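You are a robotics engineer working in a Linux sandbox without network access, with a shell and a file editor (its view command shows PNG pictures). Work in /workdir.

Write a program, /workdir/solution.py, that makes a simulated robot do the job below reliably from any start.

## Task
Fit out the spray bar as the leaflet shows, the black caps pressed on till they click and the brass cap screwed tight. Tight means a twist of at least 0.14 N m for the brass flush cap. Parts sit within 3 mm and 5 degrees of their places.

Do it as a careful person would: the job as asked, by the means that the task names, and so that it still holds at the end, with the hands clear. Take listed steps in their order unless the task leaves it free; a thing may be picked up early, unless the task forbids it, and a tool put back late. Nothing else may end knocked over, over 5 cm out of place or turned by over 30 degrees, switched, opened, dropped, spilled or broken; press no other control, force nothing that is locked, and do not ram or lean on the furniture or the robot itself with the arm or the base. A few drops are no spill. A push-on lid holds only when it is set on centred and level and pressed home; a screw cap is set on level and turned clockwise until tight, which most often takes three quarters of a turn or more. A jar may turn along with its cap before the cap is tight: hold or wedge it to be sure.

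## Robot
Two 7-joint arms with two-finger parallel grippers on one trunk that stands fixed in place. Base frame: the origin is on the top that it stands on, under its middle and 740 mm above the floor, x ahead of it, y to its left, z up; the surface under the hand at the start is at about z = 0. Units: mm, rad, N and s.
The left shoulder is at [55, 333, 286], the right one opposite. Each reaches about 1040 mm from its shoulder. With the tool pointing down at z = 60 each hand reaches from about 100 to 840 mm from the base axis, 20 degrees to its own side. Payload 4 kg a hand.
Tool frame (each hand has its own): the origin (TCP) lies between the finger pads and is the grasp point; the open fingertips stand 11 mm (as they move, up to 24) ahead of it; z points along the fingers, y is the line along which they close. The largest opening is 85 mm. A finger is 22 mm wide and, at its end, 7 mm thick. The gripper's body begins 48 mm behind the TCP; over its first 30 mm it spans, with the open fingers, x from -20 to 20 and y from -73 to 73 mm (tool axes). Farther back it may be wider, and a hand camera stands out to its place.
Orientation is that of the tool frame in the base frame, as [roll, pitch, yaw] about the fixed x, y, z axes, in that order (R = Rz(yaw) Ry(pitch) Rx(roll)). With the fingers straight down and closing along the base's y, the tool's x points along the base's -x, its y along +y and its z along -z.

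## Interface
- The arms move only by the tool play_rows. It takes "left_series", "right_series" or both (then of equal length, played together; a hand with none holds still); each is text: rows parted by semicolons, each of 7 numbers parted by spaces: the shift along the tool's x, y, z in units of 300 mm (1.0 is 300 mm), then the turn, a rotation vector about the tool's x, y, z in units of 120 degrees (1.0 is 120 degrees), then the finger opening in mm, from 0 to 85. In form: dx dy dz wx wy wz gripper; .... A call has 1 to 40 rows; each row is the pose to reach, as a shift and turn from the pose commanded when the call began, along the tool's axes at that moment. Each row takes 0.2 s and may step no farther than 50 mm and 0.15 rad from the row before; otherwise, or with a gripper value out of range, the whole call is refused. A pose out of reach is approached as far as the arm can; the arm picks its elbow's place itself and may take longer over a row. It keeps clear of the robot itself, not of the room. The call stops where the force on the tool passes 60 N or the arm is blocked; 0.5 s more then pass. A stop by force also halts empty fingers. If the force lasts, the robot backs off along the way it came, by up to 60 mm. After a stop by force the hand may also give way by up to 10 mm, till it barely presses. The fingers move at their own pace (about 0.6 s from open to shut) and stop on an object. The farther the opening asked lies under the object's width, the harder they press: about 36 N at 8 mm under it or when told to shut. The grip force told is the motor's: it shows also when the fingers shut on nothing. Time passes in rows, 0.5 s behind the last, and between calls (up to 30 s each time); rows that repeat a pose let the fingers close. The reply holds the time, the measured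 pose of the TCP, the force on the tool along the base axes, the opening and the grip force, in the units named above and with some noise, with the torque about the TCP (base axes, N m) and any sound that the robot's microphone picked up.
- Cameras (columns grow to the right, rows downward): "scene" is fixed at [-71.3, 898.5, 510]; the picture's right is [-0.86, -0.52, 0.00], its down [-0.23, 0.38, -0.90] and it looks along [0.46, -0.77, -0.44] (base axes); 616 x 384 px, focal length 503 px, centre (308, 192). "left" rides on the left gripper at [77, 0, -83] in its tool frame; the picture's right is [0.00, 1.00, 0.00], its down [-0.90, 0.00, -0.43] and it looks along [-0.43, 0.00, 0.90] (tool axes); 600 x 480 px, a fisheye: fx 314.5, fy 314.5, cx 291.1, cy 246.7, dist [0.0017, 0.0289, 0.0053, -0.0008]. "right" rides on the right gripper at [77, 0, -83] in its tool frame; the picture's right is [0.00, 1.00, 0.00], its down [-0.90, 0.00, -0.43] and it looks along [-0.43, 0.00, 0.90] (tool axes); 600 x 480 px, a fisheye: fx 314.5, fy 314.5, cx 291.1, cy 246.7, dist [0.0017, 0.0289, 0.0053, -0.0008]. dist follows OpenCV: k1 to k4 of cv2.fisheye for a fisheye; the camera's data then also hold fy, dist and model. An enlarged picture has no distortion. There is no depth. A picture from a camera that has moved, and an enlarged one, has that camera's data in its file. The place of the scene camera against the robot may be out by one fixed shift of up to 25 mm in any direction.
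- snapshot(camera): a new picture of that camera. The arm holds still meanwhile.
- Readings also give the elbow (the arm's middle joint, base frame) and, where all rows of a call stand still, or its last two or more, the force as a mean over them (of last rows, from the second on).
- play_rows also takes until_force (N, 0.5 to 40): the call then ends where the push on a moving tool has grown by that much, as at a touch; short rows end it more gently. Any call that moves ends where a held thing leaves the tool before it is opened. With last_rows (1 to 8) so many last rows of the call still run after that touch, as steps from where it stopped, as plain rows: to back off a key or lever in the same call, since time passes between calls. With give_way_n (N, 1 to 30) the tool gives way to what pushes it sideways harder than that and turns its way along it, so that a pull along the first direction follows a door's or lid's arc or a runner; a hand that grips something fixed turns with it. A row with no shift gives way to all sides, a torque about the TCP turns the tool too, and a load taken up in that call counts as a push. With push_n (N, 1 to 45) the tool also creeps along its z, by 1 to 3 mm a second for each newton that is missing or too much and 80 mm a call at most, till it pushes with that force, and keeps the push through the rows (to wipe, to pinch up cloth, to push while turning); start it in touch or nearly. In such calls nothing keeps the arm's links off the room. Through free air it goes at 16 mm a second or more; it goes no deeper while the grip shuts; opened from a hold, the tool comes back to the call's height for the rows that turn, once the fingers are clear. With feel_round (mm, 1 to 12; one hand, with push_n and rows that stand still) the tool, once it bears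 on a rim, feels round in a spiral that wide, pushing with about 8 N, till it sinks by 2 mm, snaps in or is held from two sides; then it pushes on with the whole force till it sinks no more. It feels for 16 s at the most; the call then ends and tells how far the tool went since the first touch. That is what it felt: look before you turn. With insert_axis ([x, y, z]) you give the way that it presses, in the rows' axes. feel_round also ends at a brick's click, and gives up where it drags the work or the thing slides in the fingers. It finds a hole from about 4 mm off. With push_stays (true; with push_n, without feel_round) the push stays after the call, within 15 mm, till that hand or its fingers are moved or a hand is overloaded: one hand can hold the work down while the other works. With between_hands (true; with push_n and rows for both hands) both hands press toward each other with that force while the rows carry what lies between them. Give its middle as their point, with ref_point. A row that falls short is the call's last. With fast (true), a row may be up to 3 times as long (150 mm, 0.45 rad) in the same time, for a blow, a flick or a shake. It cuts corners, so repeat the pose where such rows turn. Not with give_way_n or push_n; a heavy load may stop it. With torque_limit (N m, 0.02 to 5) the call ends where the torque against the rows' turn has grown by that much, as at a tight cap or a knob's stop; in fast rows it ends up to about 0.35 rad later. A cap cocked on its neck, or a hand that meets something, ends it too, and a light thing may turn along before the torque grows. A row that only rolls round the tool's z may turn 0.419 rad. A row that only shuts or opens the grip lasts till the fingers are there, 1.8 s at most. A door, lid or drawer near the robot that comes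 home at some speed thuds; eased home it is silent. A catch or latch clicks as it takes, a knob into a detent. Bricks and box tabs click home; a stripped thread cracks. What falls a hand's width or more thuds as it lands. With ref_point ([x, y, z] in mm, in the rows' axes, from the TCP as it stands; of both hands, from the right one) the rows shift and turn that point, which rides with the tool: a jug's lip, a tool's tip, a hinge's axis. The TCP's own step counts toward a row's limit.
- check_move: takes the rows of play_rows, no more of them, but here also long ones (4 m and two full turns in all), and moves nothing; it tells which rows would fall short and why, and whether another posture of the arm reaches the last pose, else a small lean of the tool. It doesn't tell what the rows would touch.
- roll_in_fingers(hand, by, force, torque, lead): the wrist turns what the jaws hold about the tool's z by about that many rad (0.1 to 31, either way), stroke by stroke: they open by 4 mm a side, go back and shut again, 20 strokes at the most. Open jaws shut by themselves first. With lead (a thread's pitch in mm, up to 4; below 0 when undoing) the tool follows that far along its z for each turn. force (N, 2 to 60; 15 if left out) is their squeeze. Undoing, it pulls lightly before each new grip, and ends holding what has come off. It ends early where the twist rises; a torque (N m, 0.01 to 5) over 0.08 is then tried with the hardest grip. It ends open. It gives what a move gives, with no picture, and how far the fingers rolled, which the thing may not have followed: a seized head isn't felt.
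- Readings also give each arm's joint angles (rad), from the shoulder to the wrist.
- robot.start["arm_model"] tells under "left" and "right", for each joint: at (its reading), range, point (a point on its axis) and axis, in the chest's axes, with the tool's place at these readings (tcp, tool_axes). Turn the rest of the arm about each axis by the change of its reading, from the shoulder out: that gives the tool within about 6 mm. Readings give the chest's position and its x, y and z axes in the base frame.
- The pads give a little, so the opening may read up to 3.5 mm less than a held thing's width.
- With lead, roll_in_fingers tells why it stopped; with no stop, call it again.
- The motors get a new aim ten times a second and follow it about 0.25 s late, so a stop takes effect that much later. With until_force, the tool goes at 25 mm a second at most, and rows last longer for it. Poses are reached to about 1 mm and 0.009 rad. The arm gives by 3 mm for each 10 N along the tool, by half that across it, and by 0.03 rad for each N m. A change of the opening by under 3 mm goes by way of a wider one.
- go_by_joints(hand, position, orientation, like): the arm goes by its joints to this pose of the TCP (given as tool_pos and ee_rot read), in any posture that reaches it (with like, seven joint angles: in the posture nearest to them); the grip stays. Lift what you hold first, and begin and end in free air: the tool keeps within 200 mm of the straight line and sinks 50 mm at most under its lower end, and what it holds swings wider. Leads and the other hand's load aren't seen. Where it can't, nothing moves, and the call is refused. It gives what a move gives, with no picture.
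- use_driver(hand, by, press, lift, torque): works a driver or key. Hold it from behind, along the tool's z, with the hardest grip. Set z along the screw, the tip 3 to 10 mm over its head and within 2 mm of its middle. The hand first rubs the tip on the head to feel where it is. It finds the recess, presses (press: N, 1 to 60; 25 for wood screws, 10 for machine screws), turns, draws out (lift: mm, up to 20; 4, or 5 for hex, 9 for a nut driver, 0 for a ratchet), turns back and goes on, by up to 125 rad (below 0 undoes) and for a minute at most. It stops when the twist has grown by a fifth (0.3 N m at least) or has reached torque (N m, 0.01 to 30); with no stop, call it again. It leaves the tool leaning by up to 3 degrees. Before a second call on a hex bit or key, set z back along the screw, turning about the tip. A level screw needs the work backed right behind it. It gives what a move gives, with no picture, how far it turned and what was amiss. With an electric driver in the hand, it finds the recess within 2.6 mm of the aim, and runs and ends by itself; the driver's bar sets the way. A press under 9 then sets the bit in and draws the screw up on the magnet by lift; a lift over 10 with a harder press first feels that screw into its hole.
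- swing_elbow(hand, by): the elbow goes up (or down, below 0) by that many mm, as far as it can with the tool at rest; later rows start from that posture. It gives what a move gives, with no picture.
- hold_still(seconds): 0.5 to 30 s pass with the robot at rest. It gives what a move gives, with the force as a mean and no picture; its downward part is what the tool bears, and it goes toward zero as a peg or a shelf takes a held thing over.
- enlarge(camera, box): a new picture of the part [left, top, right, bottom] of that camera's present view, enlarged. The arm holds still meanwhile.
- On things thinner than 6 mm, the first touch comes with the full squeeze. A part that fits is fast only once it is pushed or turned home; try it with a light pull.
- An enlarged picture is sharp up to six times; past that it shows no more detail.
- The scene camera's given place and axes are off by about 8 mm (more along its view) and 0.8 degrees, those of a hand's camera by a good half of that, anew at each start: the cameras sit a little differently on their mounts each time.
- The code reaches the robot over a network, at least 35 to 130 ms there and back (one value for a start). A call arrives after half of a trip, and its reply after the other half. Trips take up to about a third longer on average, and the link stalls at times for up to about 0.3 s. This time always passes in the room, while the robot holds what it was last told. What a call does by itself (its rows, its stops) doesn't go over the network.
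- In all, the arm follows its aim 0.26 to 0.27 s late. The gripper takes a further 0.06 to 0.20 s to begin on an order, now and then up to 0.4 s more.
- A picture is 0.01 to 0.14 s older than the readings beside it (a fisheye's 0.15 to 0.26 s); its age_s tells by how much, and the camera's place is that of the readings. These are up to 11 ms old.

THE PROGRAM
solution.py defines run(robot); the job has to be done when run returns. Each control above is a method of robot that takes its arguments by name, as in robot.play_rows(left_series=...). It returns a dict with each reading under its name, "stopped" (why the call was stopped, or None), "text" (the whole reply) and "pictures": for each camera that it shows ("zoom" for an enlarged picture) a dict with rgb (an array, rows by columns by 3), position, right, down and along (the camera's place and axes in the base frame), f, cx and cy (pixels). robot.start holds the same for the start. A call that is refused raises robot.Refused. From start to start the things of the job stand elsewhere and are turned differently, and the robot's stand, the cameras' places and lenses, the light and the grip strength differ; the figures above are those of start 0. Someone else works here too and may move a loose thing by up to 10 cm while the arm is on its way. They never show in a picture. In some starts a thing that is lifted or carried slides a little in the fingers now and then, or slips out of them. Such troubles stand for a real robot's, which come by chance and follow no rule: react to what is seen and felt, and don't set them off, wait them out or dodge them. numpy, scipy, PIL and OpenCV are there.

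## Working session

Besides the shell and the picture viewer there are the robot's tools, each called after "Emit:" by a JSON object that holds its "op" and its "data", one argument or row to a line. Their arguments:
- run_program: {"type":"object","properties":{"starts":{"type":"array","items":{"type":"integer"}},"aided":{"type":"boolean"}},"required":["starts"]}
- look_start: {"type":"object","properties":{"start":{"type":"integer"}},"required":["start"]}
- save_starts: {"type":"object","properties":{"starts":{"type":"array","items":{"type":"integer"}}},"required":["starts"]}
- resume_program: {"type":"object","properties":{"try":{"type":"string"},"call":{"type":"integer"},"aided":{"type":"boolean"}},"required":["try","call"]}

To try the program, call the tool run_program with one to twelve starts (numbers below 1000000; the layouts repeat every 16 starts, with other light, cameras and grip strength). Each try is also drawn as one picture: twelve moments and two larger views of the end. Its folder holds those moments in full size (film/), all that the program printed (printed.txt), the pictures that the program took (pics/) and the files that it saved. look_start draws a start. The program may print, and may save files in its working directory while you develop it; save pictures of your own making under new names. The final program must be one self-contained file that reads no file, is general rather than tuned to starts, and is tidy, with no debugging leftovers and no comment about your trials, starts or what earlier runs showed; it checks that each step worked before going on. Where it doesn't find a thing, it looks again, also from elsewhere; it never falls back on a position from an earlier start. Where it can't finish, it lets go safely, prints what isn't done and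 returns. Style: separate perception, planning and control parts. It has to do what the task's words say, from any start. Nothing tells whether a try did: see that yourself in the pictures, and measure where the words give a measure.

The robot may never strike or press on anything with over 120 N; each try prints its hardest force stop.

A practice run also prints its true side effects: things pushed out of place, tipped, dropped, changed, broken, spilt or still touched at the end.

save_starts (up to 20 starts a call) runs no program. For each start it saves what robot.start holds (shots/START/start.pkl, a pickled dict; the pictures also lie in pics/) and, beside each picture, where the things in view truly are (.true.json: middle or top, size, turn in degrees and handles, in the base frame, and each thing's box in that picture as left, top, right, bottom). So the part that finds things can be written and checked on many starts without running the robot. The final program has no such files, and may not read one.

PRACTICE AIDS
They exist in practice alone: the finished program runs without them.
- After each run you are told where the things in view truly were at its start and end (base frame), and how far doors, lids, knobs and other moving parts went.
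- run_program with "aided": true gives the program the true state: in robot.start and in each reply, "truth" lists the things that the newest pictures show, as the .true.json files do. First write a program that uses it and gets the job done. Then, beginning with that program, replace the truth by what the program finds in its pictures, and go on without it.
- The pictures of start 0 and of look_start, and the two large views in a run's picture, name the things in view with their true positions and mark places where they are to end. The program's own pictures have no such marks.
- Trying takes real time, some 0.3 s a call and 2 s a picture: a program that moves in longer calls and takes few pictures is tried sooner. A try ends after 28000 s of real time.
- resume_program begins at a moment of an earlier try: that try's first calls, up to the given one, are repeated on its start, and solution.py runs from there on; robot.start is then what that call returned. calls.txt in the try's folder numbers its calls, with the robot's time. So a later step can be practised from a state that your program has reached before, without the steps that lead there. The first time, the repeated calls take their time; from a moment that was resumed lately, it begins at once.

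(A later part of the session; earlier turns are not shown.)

Emit:
{"op": "run_program", "data": {
  "starts": [6,7,10,11]
}}

```text
start 6: the program ran to its end; ended at 660 s after 499 calls; force stops 0; side effects: none; picture: runs/016_start6/film.png
truly, at the start (base frame, mm): nozzle strainer middle [242.0, 247.0, 15.0], turned -35.0 degrees; red nozzle tip middle [493.0, -119.0, 9.0], turned 129.0 degrees; nozzle strainer middle [354.0, 112.0, 21.0], turned -51.0 degrees; blue nozzle tip middle [301.0, -302.0, 13.0], turned -57.0 degrees; nozzle strainer middle [234.0, 373.0, 15.0], turned 154.0 degrees; yellow nozzle tip middle [340.0, -144.0, 13.0], turned 54.0 degrees; nozzle strainer middle [144.0, 30.0, 15.0], turned -68.0 degrees; blue nozzle tip middle [404.0, -15.0, 13.0], turned -34.0 degrees; nozzle strainer middle [236.0, 101.0, 15.0], turned -61.0 degrees; red nozzle tip middle [109.0, -97.0, 13.0], turned 54.0 degrees; quick cap middle [500.0, 474.0, 13.0], turned -54.0 degrees; quick cap middle [115.0, 195.0, 13.0], turned 134.0 degrees; quick cap middle [431.0, 138.0, 13.0], turned 76.0 degrees; quick cap middle [264.0, -176.0, 13.0], turned 60.0 degrees; quick cap middle [276.0, 10.0, 13.0], turned 36.0 degrees; brass flush cap middle [421.0, 79.0, 11.0], turned -124.0 degrees
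truly, at the end (base frame, mm): red nozzle tip middle [315.0, 145.0, 79.0], turned -72.0 degrees; blue nozzle tip middle [315.0, 99.0, 79.0], turned -27.0 degrees; yellow nozzle tip middle [316.0, 53.0, 79.0], turned 55.0 degrees; blue nozzle tip middle [315.0, 7.0, 79.0], turned -35.0 degrees; red nozzle tip middle [315.0, -39.0, 79.0], turned 66.0 degrees; quick cap middle [315.0, 53.0, 67.0], turned -41.0 degrees; quick cap middle [315.0, 99.0, 67.0], turned 149.0 degrees; quick cap middle [315.0, 145.0, 67.0], turned 75.0 degrees; quick cap middle [315.0, -39.0, 67.0], turned 60.0 degrees; quick cap middle [315.0, 7.0, 67.0], turned -53.0 degrees; brass flush cap middle [315.0, -85.0, 65.0], turned -128.0 degrees; strainer holder middle [435.0, 330.0, 12.0], turned -90.0 degrees; nozzle holder middle [474.0, -242.0, 8.0], turned -71.0 degrees
The spray bar is fitted out; the brass cap took a twist of 0.21 N m.
sim 660 s, real 589 s, cpu 73 s, calls 499

start 7: the program ran to its end; ended at 751 s after 577 calls; force stops 0; side effects: none; picture: runs/016_start7/film.png
truly, at the start (base frame, mm): nozzle strainer middle [451.0, 618.0, 15.0], turned 18.0 degrees; red nozzle tip middle [317.0, -397.0, 13.0], turned -179.0 degrees; nozzle strainer middle [260.0, 421.0, 15.0], turned 150.0 degrees; blue nozzle tip middle [251.0, -309.0, 13.0], turned -111.0 degrees; nozzle strainer middle [188.0, 258.0, 15.0], turned 6.0 degrees; yellow nozzle tip middle [369.0, 90.0, 13.0], turned 158.0 degrees; nozzle strainer middle [95.0, 227.0, 15.0], turned -120.0 degrees; blue nozzle tip middle [131.0, 181.0, 13.0], turned -69.0 degrees; nozzle strainer middle [371.0, 357.0, 9.0], turned 47.0 degrees; red nozzle tip middle [53.0, -79.0, 13.0], turned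 9.0 degrees; quick cap middle [362.0, 159.0, 13.0], turned 56.0 degrees; quick cap middle [301.0, 108.0, 13.0], turned 168.0 degrees; quick cap middle [315.0, 325.0, 13.0], turned -111.0 degrees; quick cap middle [192.0, 167.0, 13.0], turned -39.0 degrees; quick cap middle [280.0, -104.0, 13.0], turned -146.0 degrees; brass flush cap middle [570.0, -154.0, 11.0], turned 152.0 degrees
truly, at the end (base frame, mm): red nozzle tip middle [265.0, 246.0, 79.0], turned -165.0 degrees; blue nozzle tip middle [265.0, 107.0, 79.0], turned 109.0 degrees; nozzle strainer middle [265.0, 245.0, 59.0], turned -48.0 degrees; yellow nozzle tip middle [265.0, 153.0, 79.0], turned 158.0 degrees; blue nozzle tip middle [265.0, 199.0, 79.0], turned -89.0 degrees; red nozzle tip middle [265.0, 60.0, 79.0], turned -20.0 degrees; quick cap middle [265.0, 107.0, 67.0], turned 56.0 degrees; quick cap middle [265.0, 61.0, 67.0], turned -97.0 degrees; quick cap middle [265.0, 199.0, 67.0], turned 102.0 degrees; quick cap middle [265.0, 153.0, 67.0], turned 20.0 degrees; quick cap middle [265.0, 245.0, 67.0], turned -120.0 degrees; brass flush cap middle [265.0, 15.0, 65.0], turned 118.0 degrees; strainer holder middle [411.0, 394.0, 12.0], turned -98.0 degrees
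Trying again: the black cap is not under the hand
Trying again: no way to bring the black cap on to a port
Trying again: what looked like a black cap is none
The spray bar is fitted out; the brass cap took a twist of 0.21 N m.
sim 751 s, real 671 s, cpu 91 s, calls 577

start 10: the program ran to its end; ended at 673 s after 522 calls; force stops 0; side effects: none; picture: runs/016_start10/film.png
truly, at the start (base frame, mm): nozzle strainer middle [162.0, 282.0, 15.0], turned 124.0 degrees; red nozzle tip middle [217.0, -153.0, 13.0], turned -109.0 degrees; nozzle strainer middle [375.0, 108.0, 15.0], turned -99.0 degrees; blue nozzle tip middle [383.0, 46.0, 13.0], turned 152.0 degrees; nozzle strainer middle [95.0, 513.0, 15.0], turned -77.0 degrees; yellow nozzle tip middle [204.0, -110.0, 13.0], turned 149.0 degrees; nozzle strainer middle [354.0, 540.0, 8.0], turned -72.0 degrees; blue nozzle tip middle [383.0, -271.0, 13.0], turned 157.0 degrees; nozzle strainer middle [314.0, 285.0, 15.0], turned 128.0 degrees; red nozzle tip middle [308.0, 12.0, 13.0], turned -31.0 degrees; quick cap middle [342.0, 234.0, 13.0], turned -146.0 degrees; quick cap middle [226.0, 397.0, 13.0], turned 116.0 degrees; quick cap middle [484.0, 531.0, 13.0], turned 88.0 degrees; quick cap middle [311.0, 173.0, 13.0], turned -10.0 degrees; quick cap middle [178.0, 89.0, 13.0], turned 169.0 degrees; brass flush cap middle [132.0, -132.0, 11.0], turned -44.0 degrees
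truly, at the end (base frame, mm): red nozzle tip middle [215.0, 245.0, 79.0], turned 77.0 degrees; blue nozzle tip middle [215.0, 106.0, 79.0], turned 153.0 degrees; nozzle strainer middle [215.0, 245.0, 59.0], turned 169.0 degrees; yellow nozzle tip middle [215.0, 153.0, 79.0], turned 174.0 degrees; blue nozzle tip middle [215.0, 199.0, 79.0], turned -113.0 degrees; red nozzle tip middle [215.0, 62.0, 79.0], turned -20.0 degrees; quick cap middle [215.0, 245.0, 67.0], turned -91.0 degrees; quick cap middle [215.0, 199.0, 67.0], turned 38.0 degrees; quick cap middle [215.0, 153.0, 67.0], turned 87.0 degrees; quick cap middle [215.0, 61.0, 67.0], turned -11.0 degrees; quick cap middle [215.0, 107.0, 67.0], turned 104.0 degrees; brass flush cap middle [215.0, 15.0, 65.0], turned -36.0 degrees; strainer holder middle [317.0, 459.0, 12.0], turned -84.0 degrees
Trying again: no way to take a black cap
The spray bar is fitted out; the brass cap took a twist of 0.21 N m.
sim 674 s, real 635 s, cpu 103 s, calls 522

start 11: the program ran to its end; ended at 753 s after 558 calls; force stops 0; side effects: none; picture: runs/016_start11/film.png
truly, at the start (base frame, mm): nozzle strainer middle [298.0, 339.0, 15.0], turned 4.0 degrees; red nozzle tip middle [301.0, -301.0, 9.0], turned -126.0 degrees; nozzle strainer middle [318.0, 147.0, 15.0], turned 128.0 degrees; blue nozzle tip middle [239.0, -445.0, 13.0], turned -95.0 degrees; nozzle strainer middle [472.0, 446.0, 15.0], turned 36.0 degrees; yellow nozzle tip middle [500.0, -172.0, 13.0], turned -107.0 degrees; nozzle strainer middle [375.0, 166.0, 15.0], turned -149.0 degrees; blue nozzle tip middle [295.0, 42.0, 13.0], turned 133.0 degrees; nozzle strainer middle [390.0, 89.0, 15.0], turned 175.0 degrees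; red nozzle tip middle [236.0, -216.0, 13.0], turned -4.0 degrees; quick cap middle [366.0, -9.0, 13.0], turned -170.0 degrees; quick cap middle [317.0, 285.0, 13.0], turned -13.0 degrees; quick cap middle [338.0, 540.0, 13.0], turned -98.0 degrees; quick cap middle [496.0, -285.0, 13.0], turned -85.0 degrees; quick cap middle [235.0, -160.0, 13.0], turned -30.0 degrees; brass flush cap middle [241.0, -326.0, 11.0], turned -150.0 degrees
truly, at the end (base frame, mm): blue nozzle tip middle [265.0, 99.0, 79.0], turned 55.0 degrees; yellow nozzle tip middle [265.0, 53.0, 79.0], turned -107.0 degrees; blue nozzle tip middle [265.0, 6.0, 79.0], turned -136.0 degrees; red nozzle tip middle [265.0, -39.0, 79.0], turned 48.0 degrees; quick cap middle [265.0, 7.0, 67.0], turned -144.0 degrees; quick cap middle [265.0, 99.0, 67.0], turned 27.0 degrees; quick cap middle [265.0, 145.0, 67.0], turned -103.0 degrees; quick cap middle [265.0, 53.0, 67.0], turned -84.0 degrees; quick cap middle [265.0, -39.0, 67.0], turned -36.0 degrees; brass flush cap middle [265.0, -85.0, 65.0], turned -85.0 degrees; strainer holder middle [385.0, 330.0, 12.0], turned -90.0 degrees; nozzle holder middle [354.0, -251.0, 8.0], turned -83.0 degrees; leaflet middle [537.0, 153.0, 133.0], turned -91.0 degrees
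Trying again: the blue tip is not under the hand
Trying again: no way to take a blue tip
The spray bar is fitted out; the brass cap took a twist of 0.21 N m.
sim 753 s, real 688 s, cpu 104 s, calls 558
```

```bash
cd /workdir && ls && ls runs 2>/dev/null | tail -20; wc -l src/*.py
```

```text
dev
pics
runs
shots
solution.py
src
start0
view
014_start10
014_start12
014_start6
014_start7
015_start1
015_start10
015_start11
015_start13
015_start14
015_start15
015_start2
015_start3
015_start4
015_start5
015_start6
015_start9
016_start10
016_start11
016_start6
016_start7
   271 src/1_geometry.py
   864 src/2_perception.py
   551 src/3_planning.py
   692 src/4_control.py
  2378 total
```

```bash
cd /workdir && cat src/3_planning.py
```

```text
# ======================================================================================
# Planning: reach, clear ways, holds on a part and poses to look from
# ======================================================================================

UPPER_ARM, FOREARM, WRIST = 421.0, 314.0, 309.5
POINTING_DOWN = np.diag([-1.0, 1.0, -1.0])
ROW_SHIFT, ROW_TURN = 45.0, 0.13
MOST_LEAN = np.radians(68)


class Pose:
    """A pose of the tool. With no lean it points down; a positive lean lifts the camera's side."""

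    def __init__(self, position, yaw, lean=0.0, roll=0.0):
        self.position, self.angles = np.array(position, float), np.array([yaw, lean, roll], float)
        self.yaw, self.lean = yaw, lean
        self.rotation = Rotation.from_euler("ZYX", self.angles).as_matrix() @ POINTING_DOWN
        self.wrist = self.position - self.rotation[:, 2] * WRIST

    @classmethod
    def of(cls, position, rotation):
        return cls(position, *Rotation.from_matrix(rotation @ POINTING_DOWN).as_euler("ZYX"))

    @classmethod
    def putting(cls, tool_point, point, yaw, lean=0.0):
        """The pose that brings a point of the tool frame to a point of the room."""
        return cls(point - cls(point, yaw, lean).rotation @ tool_point, yaw, lean)

    def shifted(self, shift):
        return Pose(self.position + shift, *self.angles)

    def raised(self, by):
        return self.shifted(UP * by)

    def at_height(self, z):
        return self.raised(z - self.position[2])

    def angle_to(self, other):
        return Rotation.from_matrix(self.rotation.T @ other.rotation).magnitude()

    def to_room(self, part):
        return part.moved(self.rotation, self.position)

    def to_tool(self, part):
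        return part.moved(self.rotation.T, -self.position @ self.rotation)


def cheapest(options, surcharge):
    """Yields the options (cost, thing) by cost plus surcharge, working out few of the surcharges."""
    ready = []
    for order, (cost, thing) in enumerate(sorted(options, key=lambda option: option[0])):
        while ready and ready[0][0] <= cost:
            yield heapq.heappop(ready)[2]
        extra = surcharge(thing)
        if np.isfinite(extra):
            heapq.heappush(ready, (cost + extra, order, thing))
    while ready:
        yield heapq.heappop(ready)[2]


# ---- Reach ----

Posture = namedtuple("Posture", "span bearing bend pitch twist forearm")


def posture(hand, pose):
    """The arm with its elbow up: its span and bearing from shoulder to wrist; the wrist's bend and how
    much of it is downward, for below 0 the wrist may flip; the hand's twist, which is 0 at the stop
    of the last joint; and the way that the forearm points."""
    reach = pose.wrist - SHOULDERS[hand]
    span, bearing = np.linalg.norm(reach), bearing_of(reach)
    inner = np.arccos(np.clip((span ** 2 + FOREARM ** 2 - UPPER_ARM ** 2) / (2 * span * FOREARM), -1, 1))
    slope = np.arcsin(reach[2] / span) - inner
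    forearm, across = level(bearing) * np.cos(slope) + UP * np.sin(slope), level(bearing + np.pi / 2)
    x, y, z = pose.rotation.T
    pitch = np.cross(forearm, z) @ across
    hinge = np.cross(forearm, z) * np.sign(pitch) + 0.3 * across
    bend, twist = np.arccos(np.clip(forearm @ z, -1, 1)), np.arctan2(-hinge @ x, hinge @ y)
    return Posture(span, bearing, bend, pitch, twist, forearm)


def slack(hand, pose):
    """How far the pose is from the arm's limits: below 0 is out of reach, 1 is at ease."""
    span, bearing, bend, _, twist, _ = posture(hand, pose)
    return min((span - 246) / 40, (725 - span) / 50, (2.0 - bend) / 0.3, (abs(twist) - 0.15) / 0.5,
               (2.5 - SIDE[hand] * bearing) / 0.6, (1.8 + SIDE[hand] * bearing) / 0.5, 1.0)


def strain(hand, *poses):
    """The cost of working at these poses."""
    least = min(slack(hand, pose) for pose in poses)
    if least < 0.12:
        return np.inf
    flipping = 4 * max(0.0, 0.25 - min(posture(hand, pose).pitch for pose in poses))
    crossing_over = max(0.0, -SIDE[hand] * poses[0].wrist[1] - 150) / 200
    return 0.8 * (1 - least) ** 2 + flipping + crossing_over


def wound_yaw(hand, pose):
    """The pose's yaw, with the whole turns that keep the last joint within its range."""
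    _, bearing, _, _, twist, _ = posture(hand, pose)
    near = bearing + SIDE[hand] * (SIDE[hand] * twist % (2 * np.pi))
    return near + wrap(pose.yaw - near)


def turning(hand, start, goal):
    return abs(wound_yaw(hand, goal) - wound_yaw(hand, start))


def hand_for(point, busy):
    """The hand on the point's side; near the middle, the one that is busy already."""
    return busy if abs(point[1]) < 130 else "left" if point[1] > 0 else "right"


# ---- Clearance ----

def skin(block, spacing):
    """Points on the faces of a block given by its corners."""
    points = []
    for a, b, c in block[ConvexHull(block).simplices]:
        count = int(max(np.linalg.norm(b - a), np.linalg.norm(c - a), np.linalg.norm(c - b)) / spacing) + 1
        shares = [(i, j) for i in range(count + 1) for j in range(count + 1 - i)]
        points.append(a + np.array(shares) / count @ [b - a, c - a])
    points = np.vstack([block] + points)
    return points[np.unique(np.round(points / (0.6 * spacing)), axis=0, return_index=True)[1]]


@lru_cache(maxsize=None)
def hand_skin(opening):
    return np.vstack([skin(block, 8) for block in finger_blocks(opening)] + [skin(block, 22) for block in HAND_BLOCKS])


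def tool_skin(opening, held=None):
    points = hand_skin(round(opening))
    return points if held is None else np.vstack([points, held.solid.vertices])


FOREARM_SKIN = lathe([(46, -back) for back in range(0, 270, 30)] + [(60, -280), (60, -340)], 10)


def clearance(hand, pose, points, solids, enough=15.0):
    """The gap between the solids and the forearm or points of the tool frame; far below 0 if these reach the table."""
    points = points @ pose.rotation.T + pose.position
    if points[:, 2].min() < 0.3:
        return -10.0
    points = np.vstack([points, FOREARM_SKIN @ frame_along(posture(hand, pose).forearm).T + pose.wrist])
    gap, low, high = enough, points.min(0) - enough, points.max(0) + enough
    for solid in solids:
        if (solid.low < high).all() and (solid.high > low).all():
            near = points[points[:, 2] < solid.high[2] + enough]
            near = near[((near > solid.low - enough) & (near < solid.high + enough)).all(1)]
            if len(near):
                gap = min(gap, solid.distance(near).min())
    return gap


def effort(hand, poses, openings, solids, least_gap):
    """The cost of reaching the poses and of how closely the hand passes things there."""
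    cost = strain(hand, *poses)
    if np.isinf(cost):
        return cost
    gap = min(clearance(hand, pose, tool_skin(opening), solids) for pose in poses for opening in openings)
    return np.inf if gap < least_gap else cost + 1.2 * max(0.0, 1 - (gap - least_gap) / 9) ** 2


# ---- Ways ----

def in_rows(curve, shift=ROW_SHIFT):
    """Poses along a curve, a function of 0..1, spaced closely enough to be played as rows."""
    coarse = [curve(s) for s in np.linspace(0, 1, 9)]
    steps = [max(np.linalg.norm(b.position - a.position) / shift, a.angle_to(b) / ROW_TURN)
             for a, b in zip(coarse, coarse[1:])]
    count = max(1, int(np.ceil(8 * max(steps))))
    return [curve(i / count) for i in range(1, count + 1)]


def line(start, goal, shift=ROW_SHIFT, whole_turn=None):
    """The straight way, turning the short way unless the yaw's whole change is given."""
    change = wrap(goal.angles - start.angles)
    if whole_turn is not None:
        change[0] = whole_turn
    return in_rows(lambda s: Pose(start.position + s * (goal.position - start.position),
                                  *(start.angles + s * change)), shift)


def rolled(start, angle, step):
    """The start, and poses that roll the tool about its own axis from there."""
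    angles = np.linspace(0, angle, int(np.ceil(abs(angle) / step)) + 1)
    return [Pose.of(start.position, start.rotation @ about_z(a)) for a in angles]


def beeline(hand, start, goal):
    return line(start, goal, whole_turn=wound_yaw(hand, goal) - wound_yaw(hand, start))


def arc(hand, start, goal, upright=False):
    """The way on which the wrist swings round the shoulder; if upright, with no lean in its middle half."""
    def polar(pose):
        x, y, _ = pose.wrist - SHOULDERS[hand]
        return np.r_[np.hypot(x, y), np.arctan2(y, x), pose.position[2], wound_yaw(hand, pose), pose.angles[1:]]

    first, last = polar(start), polar(goal)

    def curve(s):
        radius, bearing, z, *angles = first + s * (last - first)
        if upright:
            angles[1] = start.lean * max(1 - 4 * s, 0) + goal.lean * max(4 * s - 3, 0)
        wrist = SHOULDERS[hand] + radius * level(bearing)
        return Pose(wrist + Pose(wrist, *angles).rotation[:, 2] * WRIST, *angles).at_height(z)

    return in_rows(curve)


def ways(hand, start, goal, points, solids):
    """Yields clear ways within reach, the low and straight ones first."""
    gap = min(clearance(hand, start, points, solids), clearance(hand, goal, points, solids), 13.0) - 1.0
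    ease = min(slack(hand, start), slack(hand, goal), 0.1) - 0.02
    pitch = min(posture(hand, start).pitch, posture(hand, goal).pitch, 0.2) - 0.08
    routes = [beeline, arc] + ([partial(arc, upright=True)] if max(abs(start.lean), abs(goal.lean)) > 0.3 else [])
    top = max(start.position[2], goal.position[2])
    for height in (None, top, top + 25, top + 60, top + 110, top + 170, max(top + 10, 360.0)):
        first, last = (start, goal) if height is None else (start.at_height(height), goal.at_height(height))
        for route in routes:
            way = route(hand, first, last)
            if first.position[2] > start.position[2] + 1:
                way = line(start, first, 35) + way
            if last.position[2] > goal.position[2] + 1:
                way = way + [last] + line(last, goal, 35)
            if all(slack(hand, pose) > ease and posture(hand, pose).pitch > pitch for pose in way) and \
                    all(clearance(hand, pose, points, solids) > gap for pose in with_halves([start] + way)):
                yield way


def with_halves(way):
    for a, b in zip(way, way[1:]):
        yield Pose((a.position + b.position) / 2, *(a.angles + wrap(b.angles - a.angles) / 2))
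        yield b


# ---- Holding a part and putting it down ----

Grasp = namedtuple("Grasp", "hand pose held width opening")
Placing = namedtuple("Placing", "pose port")
OVER_GRASP, OVER_ENTRY = 35.0, 10.0


def swing(held):
    """The lean of the tool at which a held part stands upright."""
    return np.arctan2(held.axis[0], -held.axis[2])


def centred(held):
    """A part in the tool frame as the shut pads leave it: midway between them."""
    return Part(held.kind, held.foot * [1, 0, 1], held.axis * [1, 0, 1])


def is_square(held):
    """Whether a held part lies flat between the pads, not askew."""
    return abs(held.axis[1]) < 0.05


def free_length(held, width):
    """How far a held part's foot stands out from between the pads."""
    heights = np.arange(0, held.shape.length, 0.1)
    x, _, z = (held.foot + heights[:, None] * held.axis).T
    return heights[((np.abs(x) <= PAD_HALF_WIDTH) & (z <= fingertip(width))).argmax()]


def catching_height(held, width):
    """The height of its foot at which a held part can be let go. Pads that hold a tip by its
    flange stop on the strainer, and the tip has to drop the rest of the way."""
    seat = SEATS[held.shape]
    return seat.entry - 1.5 if held.shape is TIP and free_length(held, width) < 6 else seat.caught


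def lay_pads(kind, lean, axis, band, aside):
    """How the pads best lie on a band of a resting part, whose axis is given in the tool frame:
    the cost and the part in that frame, or None."""
    radius, low, high = band
    shape, tip, up = SHAPES[kind], fingertip(2 * radius), Pose(UP, 0, lean).rotation[2]
    middles = corners(np.arange(-12, 12.1, 0.5), (0,), tip + np.arange(-20, 6.1, 0.5))
    feet = middles - axis * (low + high) / 2

    def on_pads(heights, offsets, inset):
        marks = feet[:, None] + (axis * heights[:, None] + np.cross([0, 1, 0], axis) * offsets[:, None])
        return (np.abs(marks[..., 0]) <= PAD_HALF_WIDTH - inset) & (marks[..., 2] <= tip - inset)

    heights = np.linspace(low, high, 19)
    contact = on_pads(heights, 0 * heights, 2.0).mean(1) * (high - low)
    pad_corners = corners((-PAD_HALF_WIDTH, PAD_HALF_WIDTH), (0,), (tip,))[None] - feet[:, None]
    overhang = np.maximum(low - (pad_corners @ axis).min(1), 0)
    floor = (Part(kind, np.zeros(3), axis).surface @ up).min()
    allowed = (contact >= min(4.0, 0.95 * (high - low))) & ((pad_corners @ up).min(1) > floor + 1.8)
    for wide, height in shape.profile[shape.profile[:, 0] > radius + 1]:
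        offsets = np.linspace(-1, 1, 9) * np.sqrt(wide ** 2 - radius ** 2)
        allowed &= ~on_pads(np.full(9, height), offsets, -1.5).any(1)
    if not allowed.any():
        return None
    cost = 0.04 * (13 - contact) + 0.06 * overhang + 0.03 * np.abs(middles[:, 0] - aside) + 0.04 * abs(aside)
    best = np.where(allowed, cost, np.inf).argmin()
    return cost[best], Part(kind, feet[best], axis)


def stands_straight(part):
    return abs(part.axis[2]) > np.cos(0.03)


@lru_cache(maxsize=None)
def holds(kind, tilt, direct):
    """Grips on a part that tilts so far from upright towards the tool's heading, each as
    (cost, the tool's lean, the part in the tool frame, its width)."""
    shape, found = SHAPES[kind], []
    for lean in np.radians(np.arange(-40, 61, 10)):
        axis = (level(0) * np.sin(tilt) + UP * np.cos(tilt)) @ Pose(UP, 0, lean).rotation
        leans = np.abs([lean, np.arctan2(axis[0], -axis[2])])
        if direct and leans[1] > MOST_LEAN:
            continue
        for band in shape.bands + ([] if direct else shape.spare_bands):
            for aside in (0, -5, 5):
                laid = lay_pads(kind, lean, axis, band, aside)
                if laid is None or any(np.allclose(laid[1].foot, grip[2].foot) for grip in found):
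                    continue
                if not direct or free_length(laid[1], 2 * band[0]) > 2.3:
                    found.append((laid[0] + 0.3 * leans.sum() + 0.6 * leans @ leans, lean, laid[1], 2 * band[0]))
    return found


def square_grips(part, heading, direct):
    """Yields (cost, pose, held part, width) with the pads flat on the part. Direct ones let it be stood upright."""
    if stands_straight(part):
        yaws = np.radians(np.arange(0, 360, 15)) + heading
    else:
        yaws = bearing_of(part.axis) + np.array([0, np.pi])
    for yaw in yaws:
        tilt = round(np.arctan2(part.axis @ level(yaw), part.axis[2]), 2)
        for cost, lean, held, width in holds(part.kind, tilt, direct):
            yield cost, Pose.putting(held.middle, part.middle, yaw, lean), held, width


def skew_grips(part):
    """Yields the like for pinches across the corners of a lying part, which serve only to get it out of a tight spot."""
    body = part.surface
    for skew in np.radians(np.r_[20:161:10, 200:341:10]) if abs(part.axis[2]) < 0.5 else ():
        for lean in np.radians([0, -12, 12]):
            yaw = bearing_of(part.axis) + skew
            closing = level(yaw + np.pi / 2)
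            ends = body[[(body @ closing).argmin(), (body @ closing).argmax()]]
            width = (ends[1] - ends[0]) @ closing
            for aside in (0, -2, 2, -4, 4):
                tip = ends.mean(0) + aside * level(yaw)
                tip[2] = part.lowest() + 2.5 + PAD_HALF_WIDTH * abs(np.sin(lean))
                pose = Pose.putting(UP * fingertip(width), tip, yaw, lean)
                if np.abs((ends - pose.position) @ pose.rotation[:, 0]).max() < PAD_HALF_WIDTH - 0.5:
                    yield abs(np.cos(skew)) + abs(lean) + 0.05 * abs(aside), pose, pose.to_tool(part), width


def grasps(part, grips, poses_now, busy, solids):
    """Yields the grips that either hand can take, the best first. The fingers may go as deep into a
    solid as the part seems to, for the thing itself can't be there."""
    least_gap = np.clip(1 + min(solid.distance(part.surface).min() for solid in solids), -2.5, 0.5)
    options = [(cost + tight + 0.4 * (hand != busy), Grasp(hand, pose, held, width, width + room))
               for cost, pose, held, width in grips for room, tight in ((14, 0), (7, 0.3)) for hand in SIDE]

    def surcharge(grasp):
        poses = [grasp.pose, grasp.pose.raised(OVER_GRASP), grasp.pose.raised(80)]
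        line_of_sight = np.linspace(grasp.held.middle, CAMERA_PLACE, 16)[4:]
        hidden = clearance(grasp.hand, grasp.pose, line_of_sight, solids) < 6
        return effort(grasp.hand, poses, (grasp.opening, grasp.width), solids, least_gap) + 0.8 * hidden \
            + 0.05 * turning(grasp.hand, poses_now[grasp.hand], grasp.pose)

    return cheapest(options, surcharge)


def is_like(grasp, other):
    near = np.linalg.norm(grasp.pose.position - other.pose.position) < 12
    return grasp.hand == other.hand and near and grasp.pose.angle_to(other.pose) < 0.3


def grasp_on(grasp, part):
    """The grasp's pose, moved on to the part as it has now been located."""
    yaw = grasp.pose.yaw
    if not stands_straight(part):
        yaw += wrap(2 * (bearing_of(part.axis) - bearing_of(grasp.pose.to_room(grasp.held).axis))) / 2
    return Pose.putting(grasp.held.middle, part.middle, yaw, grasp.pose.lean)


def over_entry(pose, held):
    """The pose from which the held part is lowered on to its seat."""
    seat = SEATS[held.shape]
    return pose.raised(seat.clear - seat.rest + OVER_ENTRY)


def placings(hand, held, width, now, scene, ports, but_part=None):
    """Yields ways to set a held part on one of the ports, best with the fingers either side of the bar."""
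    bar, lean, options = scene.bars[hand], swing(held), []
    for port in ports if abs(lean) < MOST_LEAN + 0.15 else ():
        for angle in np.radians(np.arange(0, 360, 15)):
            pose = Pose.putting(held.foot, bar.port(port, SEATS[held.shape].rest), bar.bearing + angle, lean)
            cost = 0.5 * abs(np.sin(angle)) + 0.04 * turning(hand, now, pose)
            options.append((cost + 0.001 * np.linalg.norm(pose.position - now.position), Placing(pose, port)))

    def surcharge(placing):
        poses = [placing.pose, over_entry(placing.pose, held), placing.pose.raised(70)]
        return effort(hand, poses, (width + 9,), scene.solids(but_part, placing.port), 1.5)

    return cheapest(options, surcharge)


def direct_tasks(part, poses_now, busy, scene, ports, but_part):
    """Yields grasps on the part, each with a placing on one of the ports."""
    hopeless = set()
    grips = square_grips(part, poses_now[busy].yaw, direct=True)
    for grasp in islice(grasps(part, grips, poses_now, busy, scene.solids(but_part)), 80):
        if (grasp.hand, grasp.held) not in hopeless:
            placing = next(placings(grasp.hand, grasp.held, grasp.width, grasp.pose, scene, ports, but_part), None)
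            if placing is None:
                hopeless.add((grasp.hand, grasp.held))
            else:
                yield grasp, placing


def free_spots(hand, near, scene, solids, count):
    """Places on the table with room around them, well apart, each with its cost."""
    spots = corners(np.arange(120, 661, 30), SIDE[hand] * np.arange(-150, 661, 30), (10,))
    reach = np.linalg.norm((spots - SHOULDERS[hand])[:, :2], axis=1)
    room = np.min([solid.distance(spots) for solid in solids], axis=0)
    if scene.table is not None:
        room = np.minimum(room, -scene.table.distance(spots) - 40)
    costs = 0.015 * np.maximum(100 - room, 0) + 0.001 * np.linalg.norm(spots - near, axis=1)
    costs[(reach < 280) | (reach > 620) | (room < 35)] = np.inf
    for _ in range(count):
        best = costs.argmin()
        if np.isfinite(costs[best]):
            yield costs[best], spots[best]
        costs[np.linalg.norm(spots - spots[best], axis=1) < 80] = np.inf


def layings(hand, held, width, now, scene, ports=(), but_part=None):
    """Yields ways to put a held part down in a free place, upright if it can be. With ports, only
    those after which it can be taken straight to one of them."""
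    solids, on_its_side = scene.solids(but_part), np.pi / 2 - held.shape.lying[0]
    leans = [(wrap(swing(held) + tilt), tilt != 0) for tilt in (0, on_its_side, -on_its_side)]
    options = []
    for lean, lying in leans if is_square(held) else [(now.lean, True)]:
        level_pose = Pose(np.zeros(3), 0, lean)
        laid = level_pose.to_room(held)
        under = max(laid.lowest() + 1 - (tool_skin(width) @ level_pose.rotation[2]).min(), 0)
        if abs(lean) > MOST_LEAN or under > (8 if lying else 2):
            continue
        for spot_cost, spot in free_spots(hand, now.position, scene, solids, 14):
            for yaw in np.radians(np.arange(0, 360, 30)):
                pose = Pose.putting(held.middle, np.r_[spot[:2], laid.middle[2] - laid.lowest()], yaw, lean)
                cost = spot_cost + 2 * lying + 0.1 * under + 0.05 * turning(hand, now, pose)
                options.append((cost, (Placing(pose.raised(under), None), pose.to_room(held))))

    def surcharge(option):
        placing, part = option
        cost = effort(hand, [placing.pose, placing.pose.raised(60)], (width + 12,), solids, 5)
        for rolled_by in (-0.12, 0.12) if ports and np.isfinite(cost) else ():
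            spin, poses = about_z(rolled_by), dict.fromkeys(SIDE, placing.pose)
            laid = part.moved(spin, part.middle - spin @ part.middle)
            grasp, onward = next(direct_tasks(laid, poses, hand, scene, ports, but_part), (None, None))
            if grasp is None:
                return np.inf
            cost += 0.5 * (strain(grasp.hand, grasp.pose) + strain(grasp.hand, onward.pose))
        return cost

    return (placing for placing, _ in cheapest(options, surcharge))


def tasks(part, poses_now, busy, scene, ports):
    """Yields (grasp, placing): those that bring the part on to a port, then those that put it down in a better way."""
    yield from islice(direct_tasks(part, poses_now, busy, scene, ports, part), 12)
    for grips in (square_grips(part, poses_now[busy].yaw, direct=False), skew_grips(part)):
        tried = set()
        for grasp in islice(grasps(part, grips, poses_now, busy, scene.solids(part)), 60):
            if (grasp.hand, grasp.held) not in tried and len(tried) < 10:
                tried.add((grasp.hand, grasp.held))
                placing = next(layings(grasp.hand, grasp.held, grasp.width, grasp.pose, scene, ports, part), None)
                if placing is not None:
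                    yield grasp, placing


STROKE, SCREWING_OPENING = 1.7, 2 * FLUSH_CAP.radius + 8


def screwing_poses(hand, scene):
    """Yields poses from which a clockwise stroke on the flush cap stays clear of its neighbour."""
    bar, options = scene.bars[hand], []
    for across in (bar.bearing, bar.bearing + np.pi):
        for off in np.radians([0, -8, 8]):
            z = SEATS[FLUSH_CAP].rest + 2 + fingertip(2 * FLUSH_CAP.radius)
            options.append((abs(off), Pose(bar.port(FLUSH_PORT, z), across + off + STROKE / 2)))
    solids = scene.solids(but_port=FLUSH_PORT)

    def surcharge(start):
        stroke = [Pose(start.position, start.yaw - angle) for angle in np.linspace(0, STROKE, 10)]
        if turning(hand, stroke[0], stroke[-1]) > np.pi:
            return np.inf
        return effort(hand, stroke, (SCREWING_OPENING,), solids, 1.0)

    return cheapest(options, surcharge)


# ---- Poses to look from ----

CRUISING_HEIGHT = 380.0


def home(hand, wall):
    """A high pose out of the other arm's way and well off the wall."""
    side = SIDE[hand]
    poses = [Pose(SHOULDERS[hand] + radius * level(side * bearing), side * np.pi / 2).at_height(CRUISING_HEIGHT)
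             for bearing in (0.35, 0, -0.35, -0.7) for radius in (330, 240)]
    return max(poses, key=lambda pose: clearance(hand, pose, tool_skin(85), wall, 60))


def survey_poses(hand, round_, wall):
    """High poses whose wide pictures cover this hand's half of the table; each round has others."""
    x, shift, turned = [(380, 0, 0.0), (270, 110, 0.5), (480, 50, -0.4)][round_ % 3]
    side, poses = SIDE[hand], []
    for y in (500, 260, 20):
        options = [Pose([x + forward, side * (y + shift), 340], side * (np.pi / 2 + turned)) for forward in (0, 50, -100)]
        poses += [pose for pose in options
                  if slack(hand, pose) > 0.2 and clearance(hand, pose, tool_skin(85), wall, 50) >= 50][:1]
    return poses


def viewpoints(hand, point, now, solids, height, over, yaws=None):
    """Yields poses from which the camera sees the point. It lies `height` ahead of the TCP and
    `over` towards the camera's side."""
    options = []
    for yaw in now.yaw + np.radians(np.arange(0, 360, 20)) if yaws is None else yaws:
        for lean in np.radians([0, -12, 12, -24, 24, -36, 36]):
            for share in (1.0, 0.5, 0.0):
                pose = Pose.putting(np.array([over * share, 0, height]), point, yaw, lean)
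                cost = 1.5 * abs(lean) + 0.5 * (1 - share) + 0.08 * turning(hand, now, pose)
                options.append((cost, pose))
    return cheapest(options, lambda pose: effort(hand, [pose], (85,), solids, 5))


def calibration_sights(bar):
    """What a hand looks at to calibrate its camera: (point, height, over, yaws), far and near,
    from across the bar and from both its ends."""
    spread = np.radians([0, -20, 20])
    across = np.r_[bar.bearing + np.pi / 2 + spread, bar.bearing - np.pi / 2 + spread]
    return [(bar.port(2.5), 190, 60, across), (bar.port(1.3), 50, 0, bar.bearing + spread),
            (bar.port(0.8), 70, 30, across), (bar.port(3.4), 70, 30, across),
            (bar.port(3), 50, 0, bar.bearing + np.pi + spread)]
```

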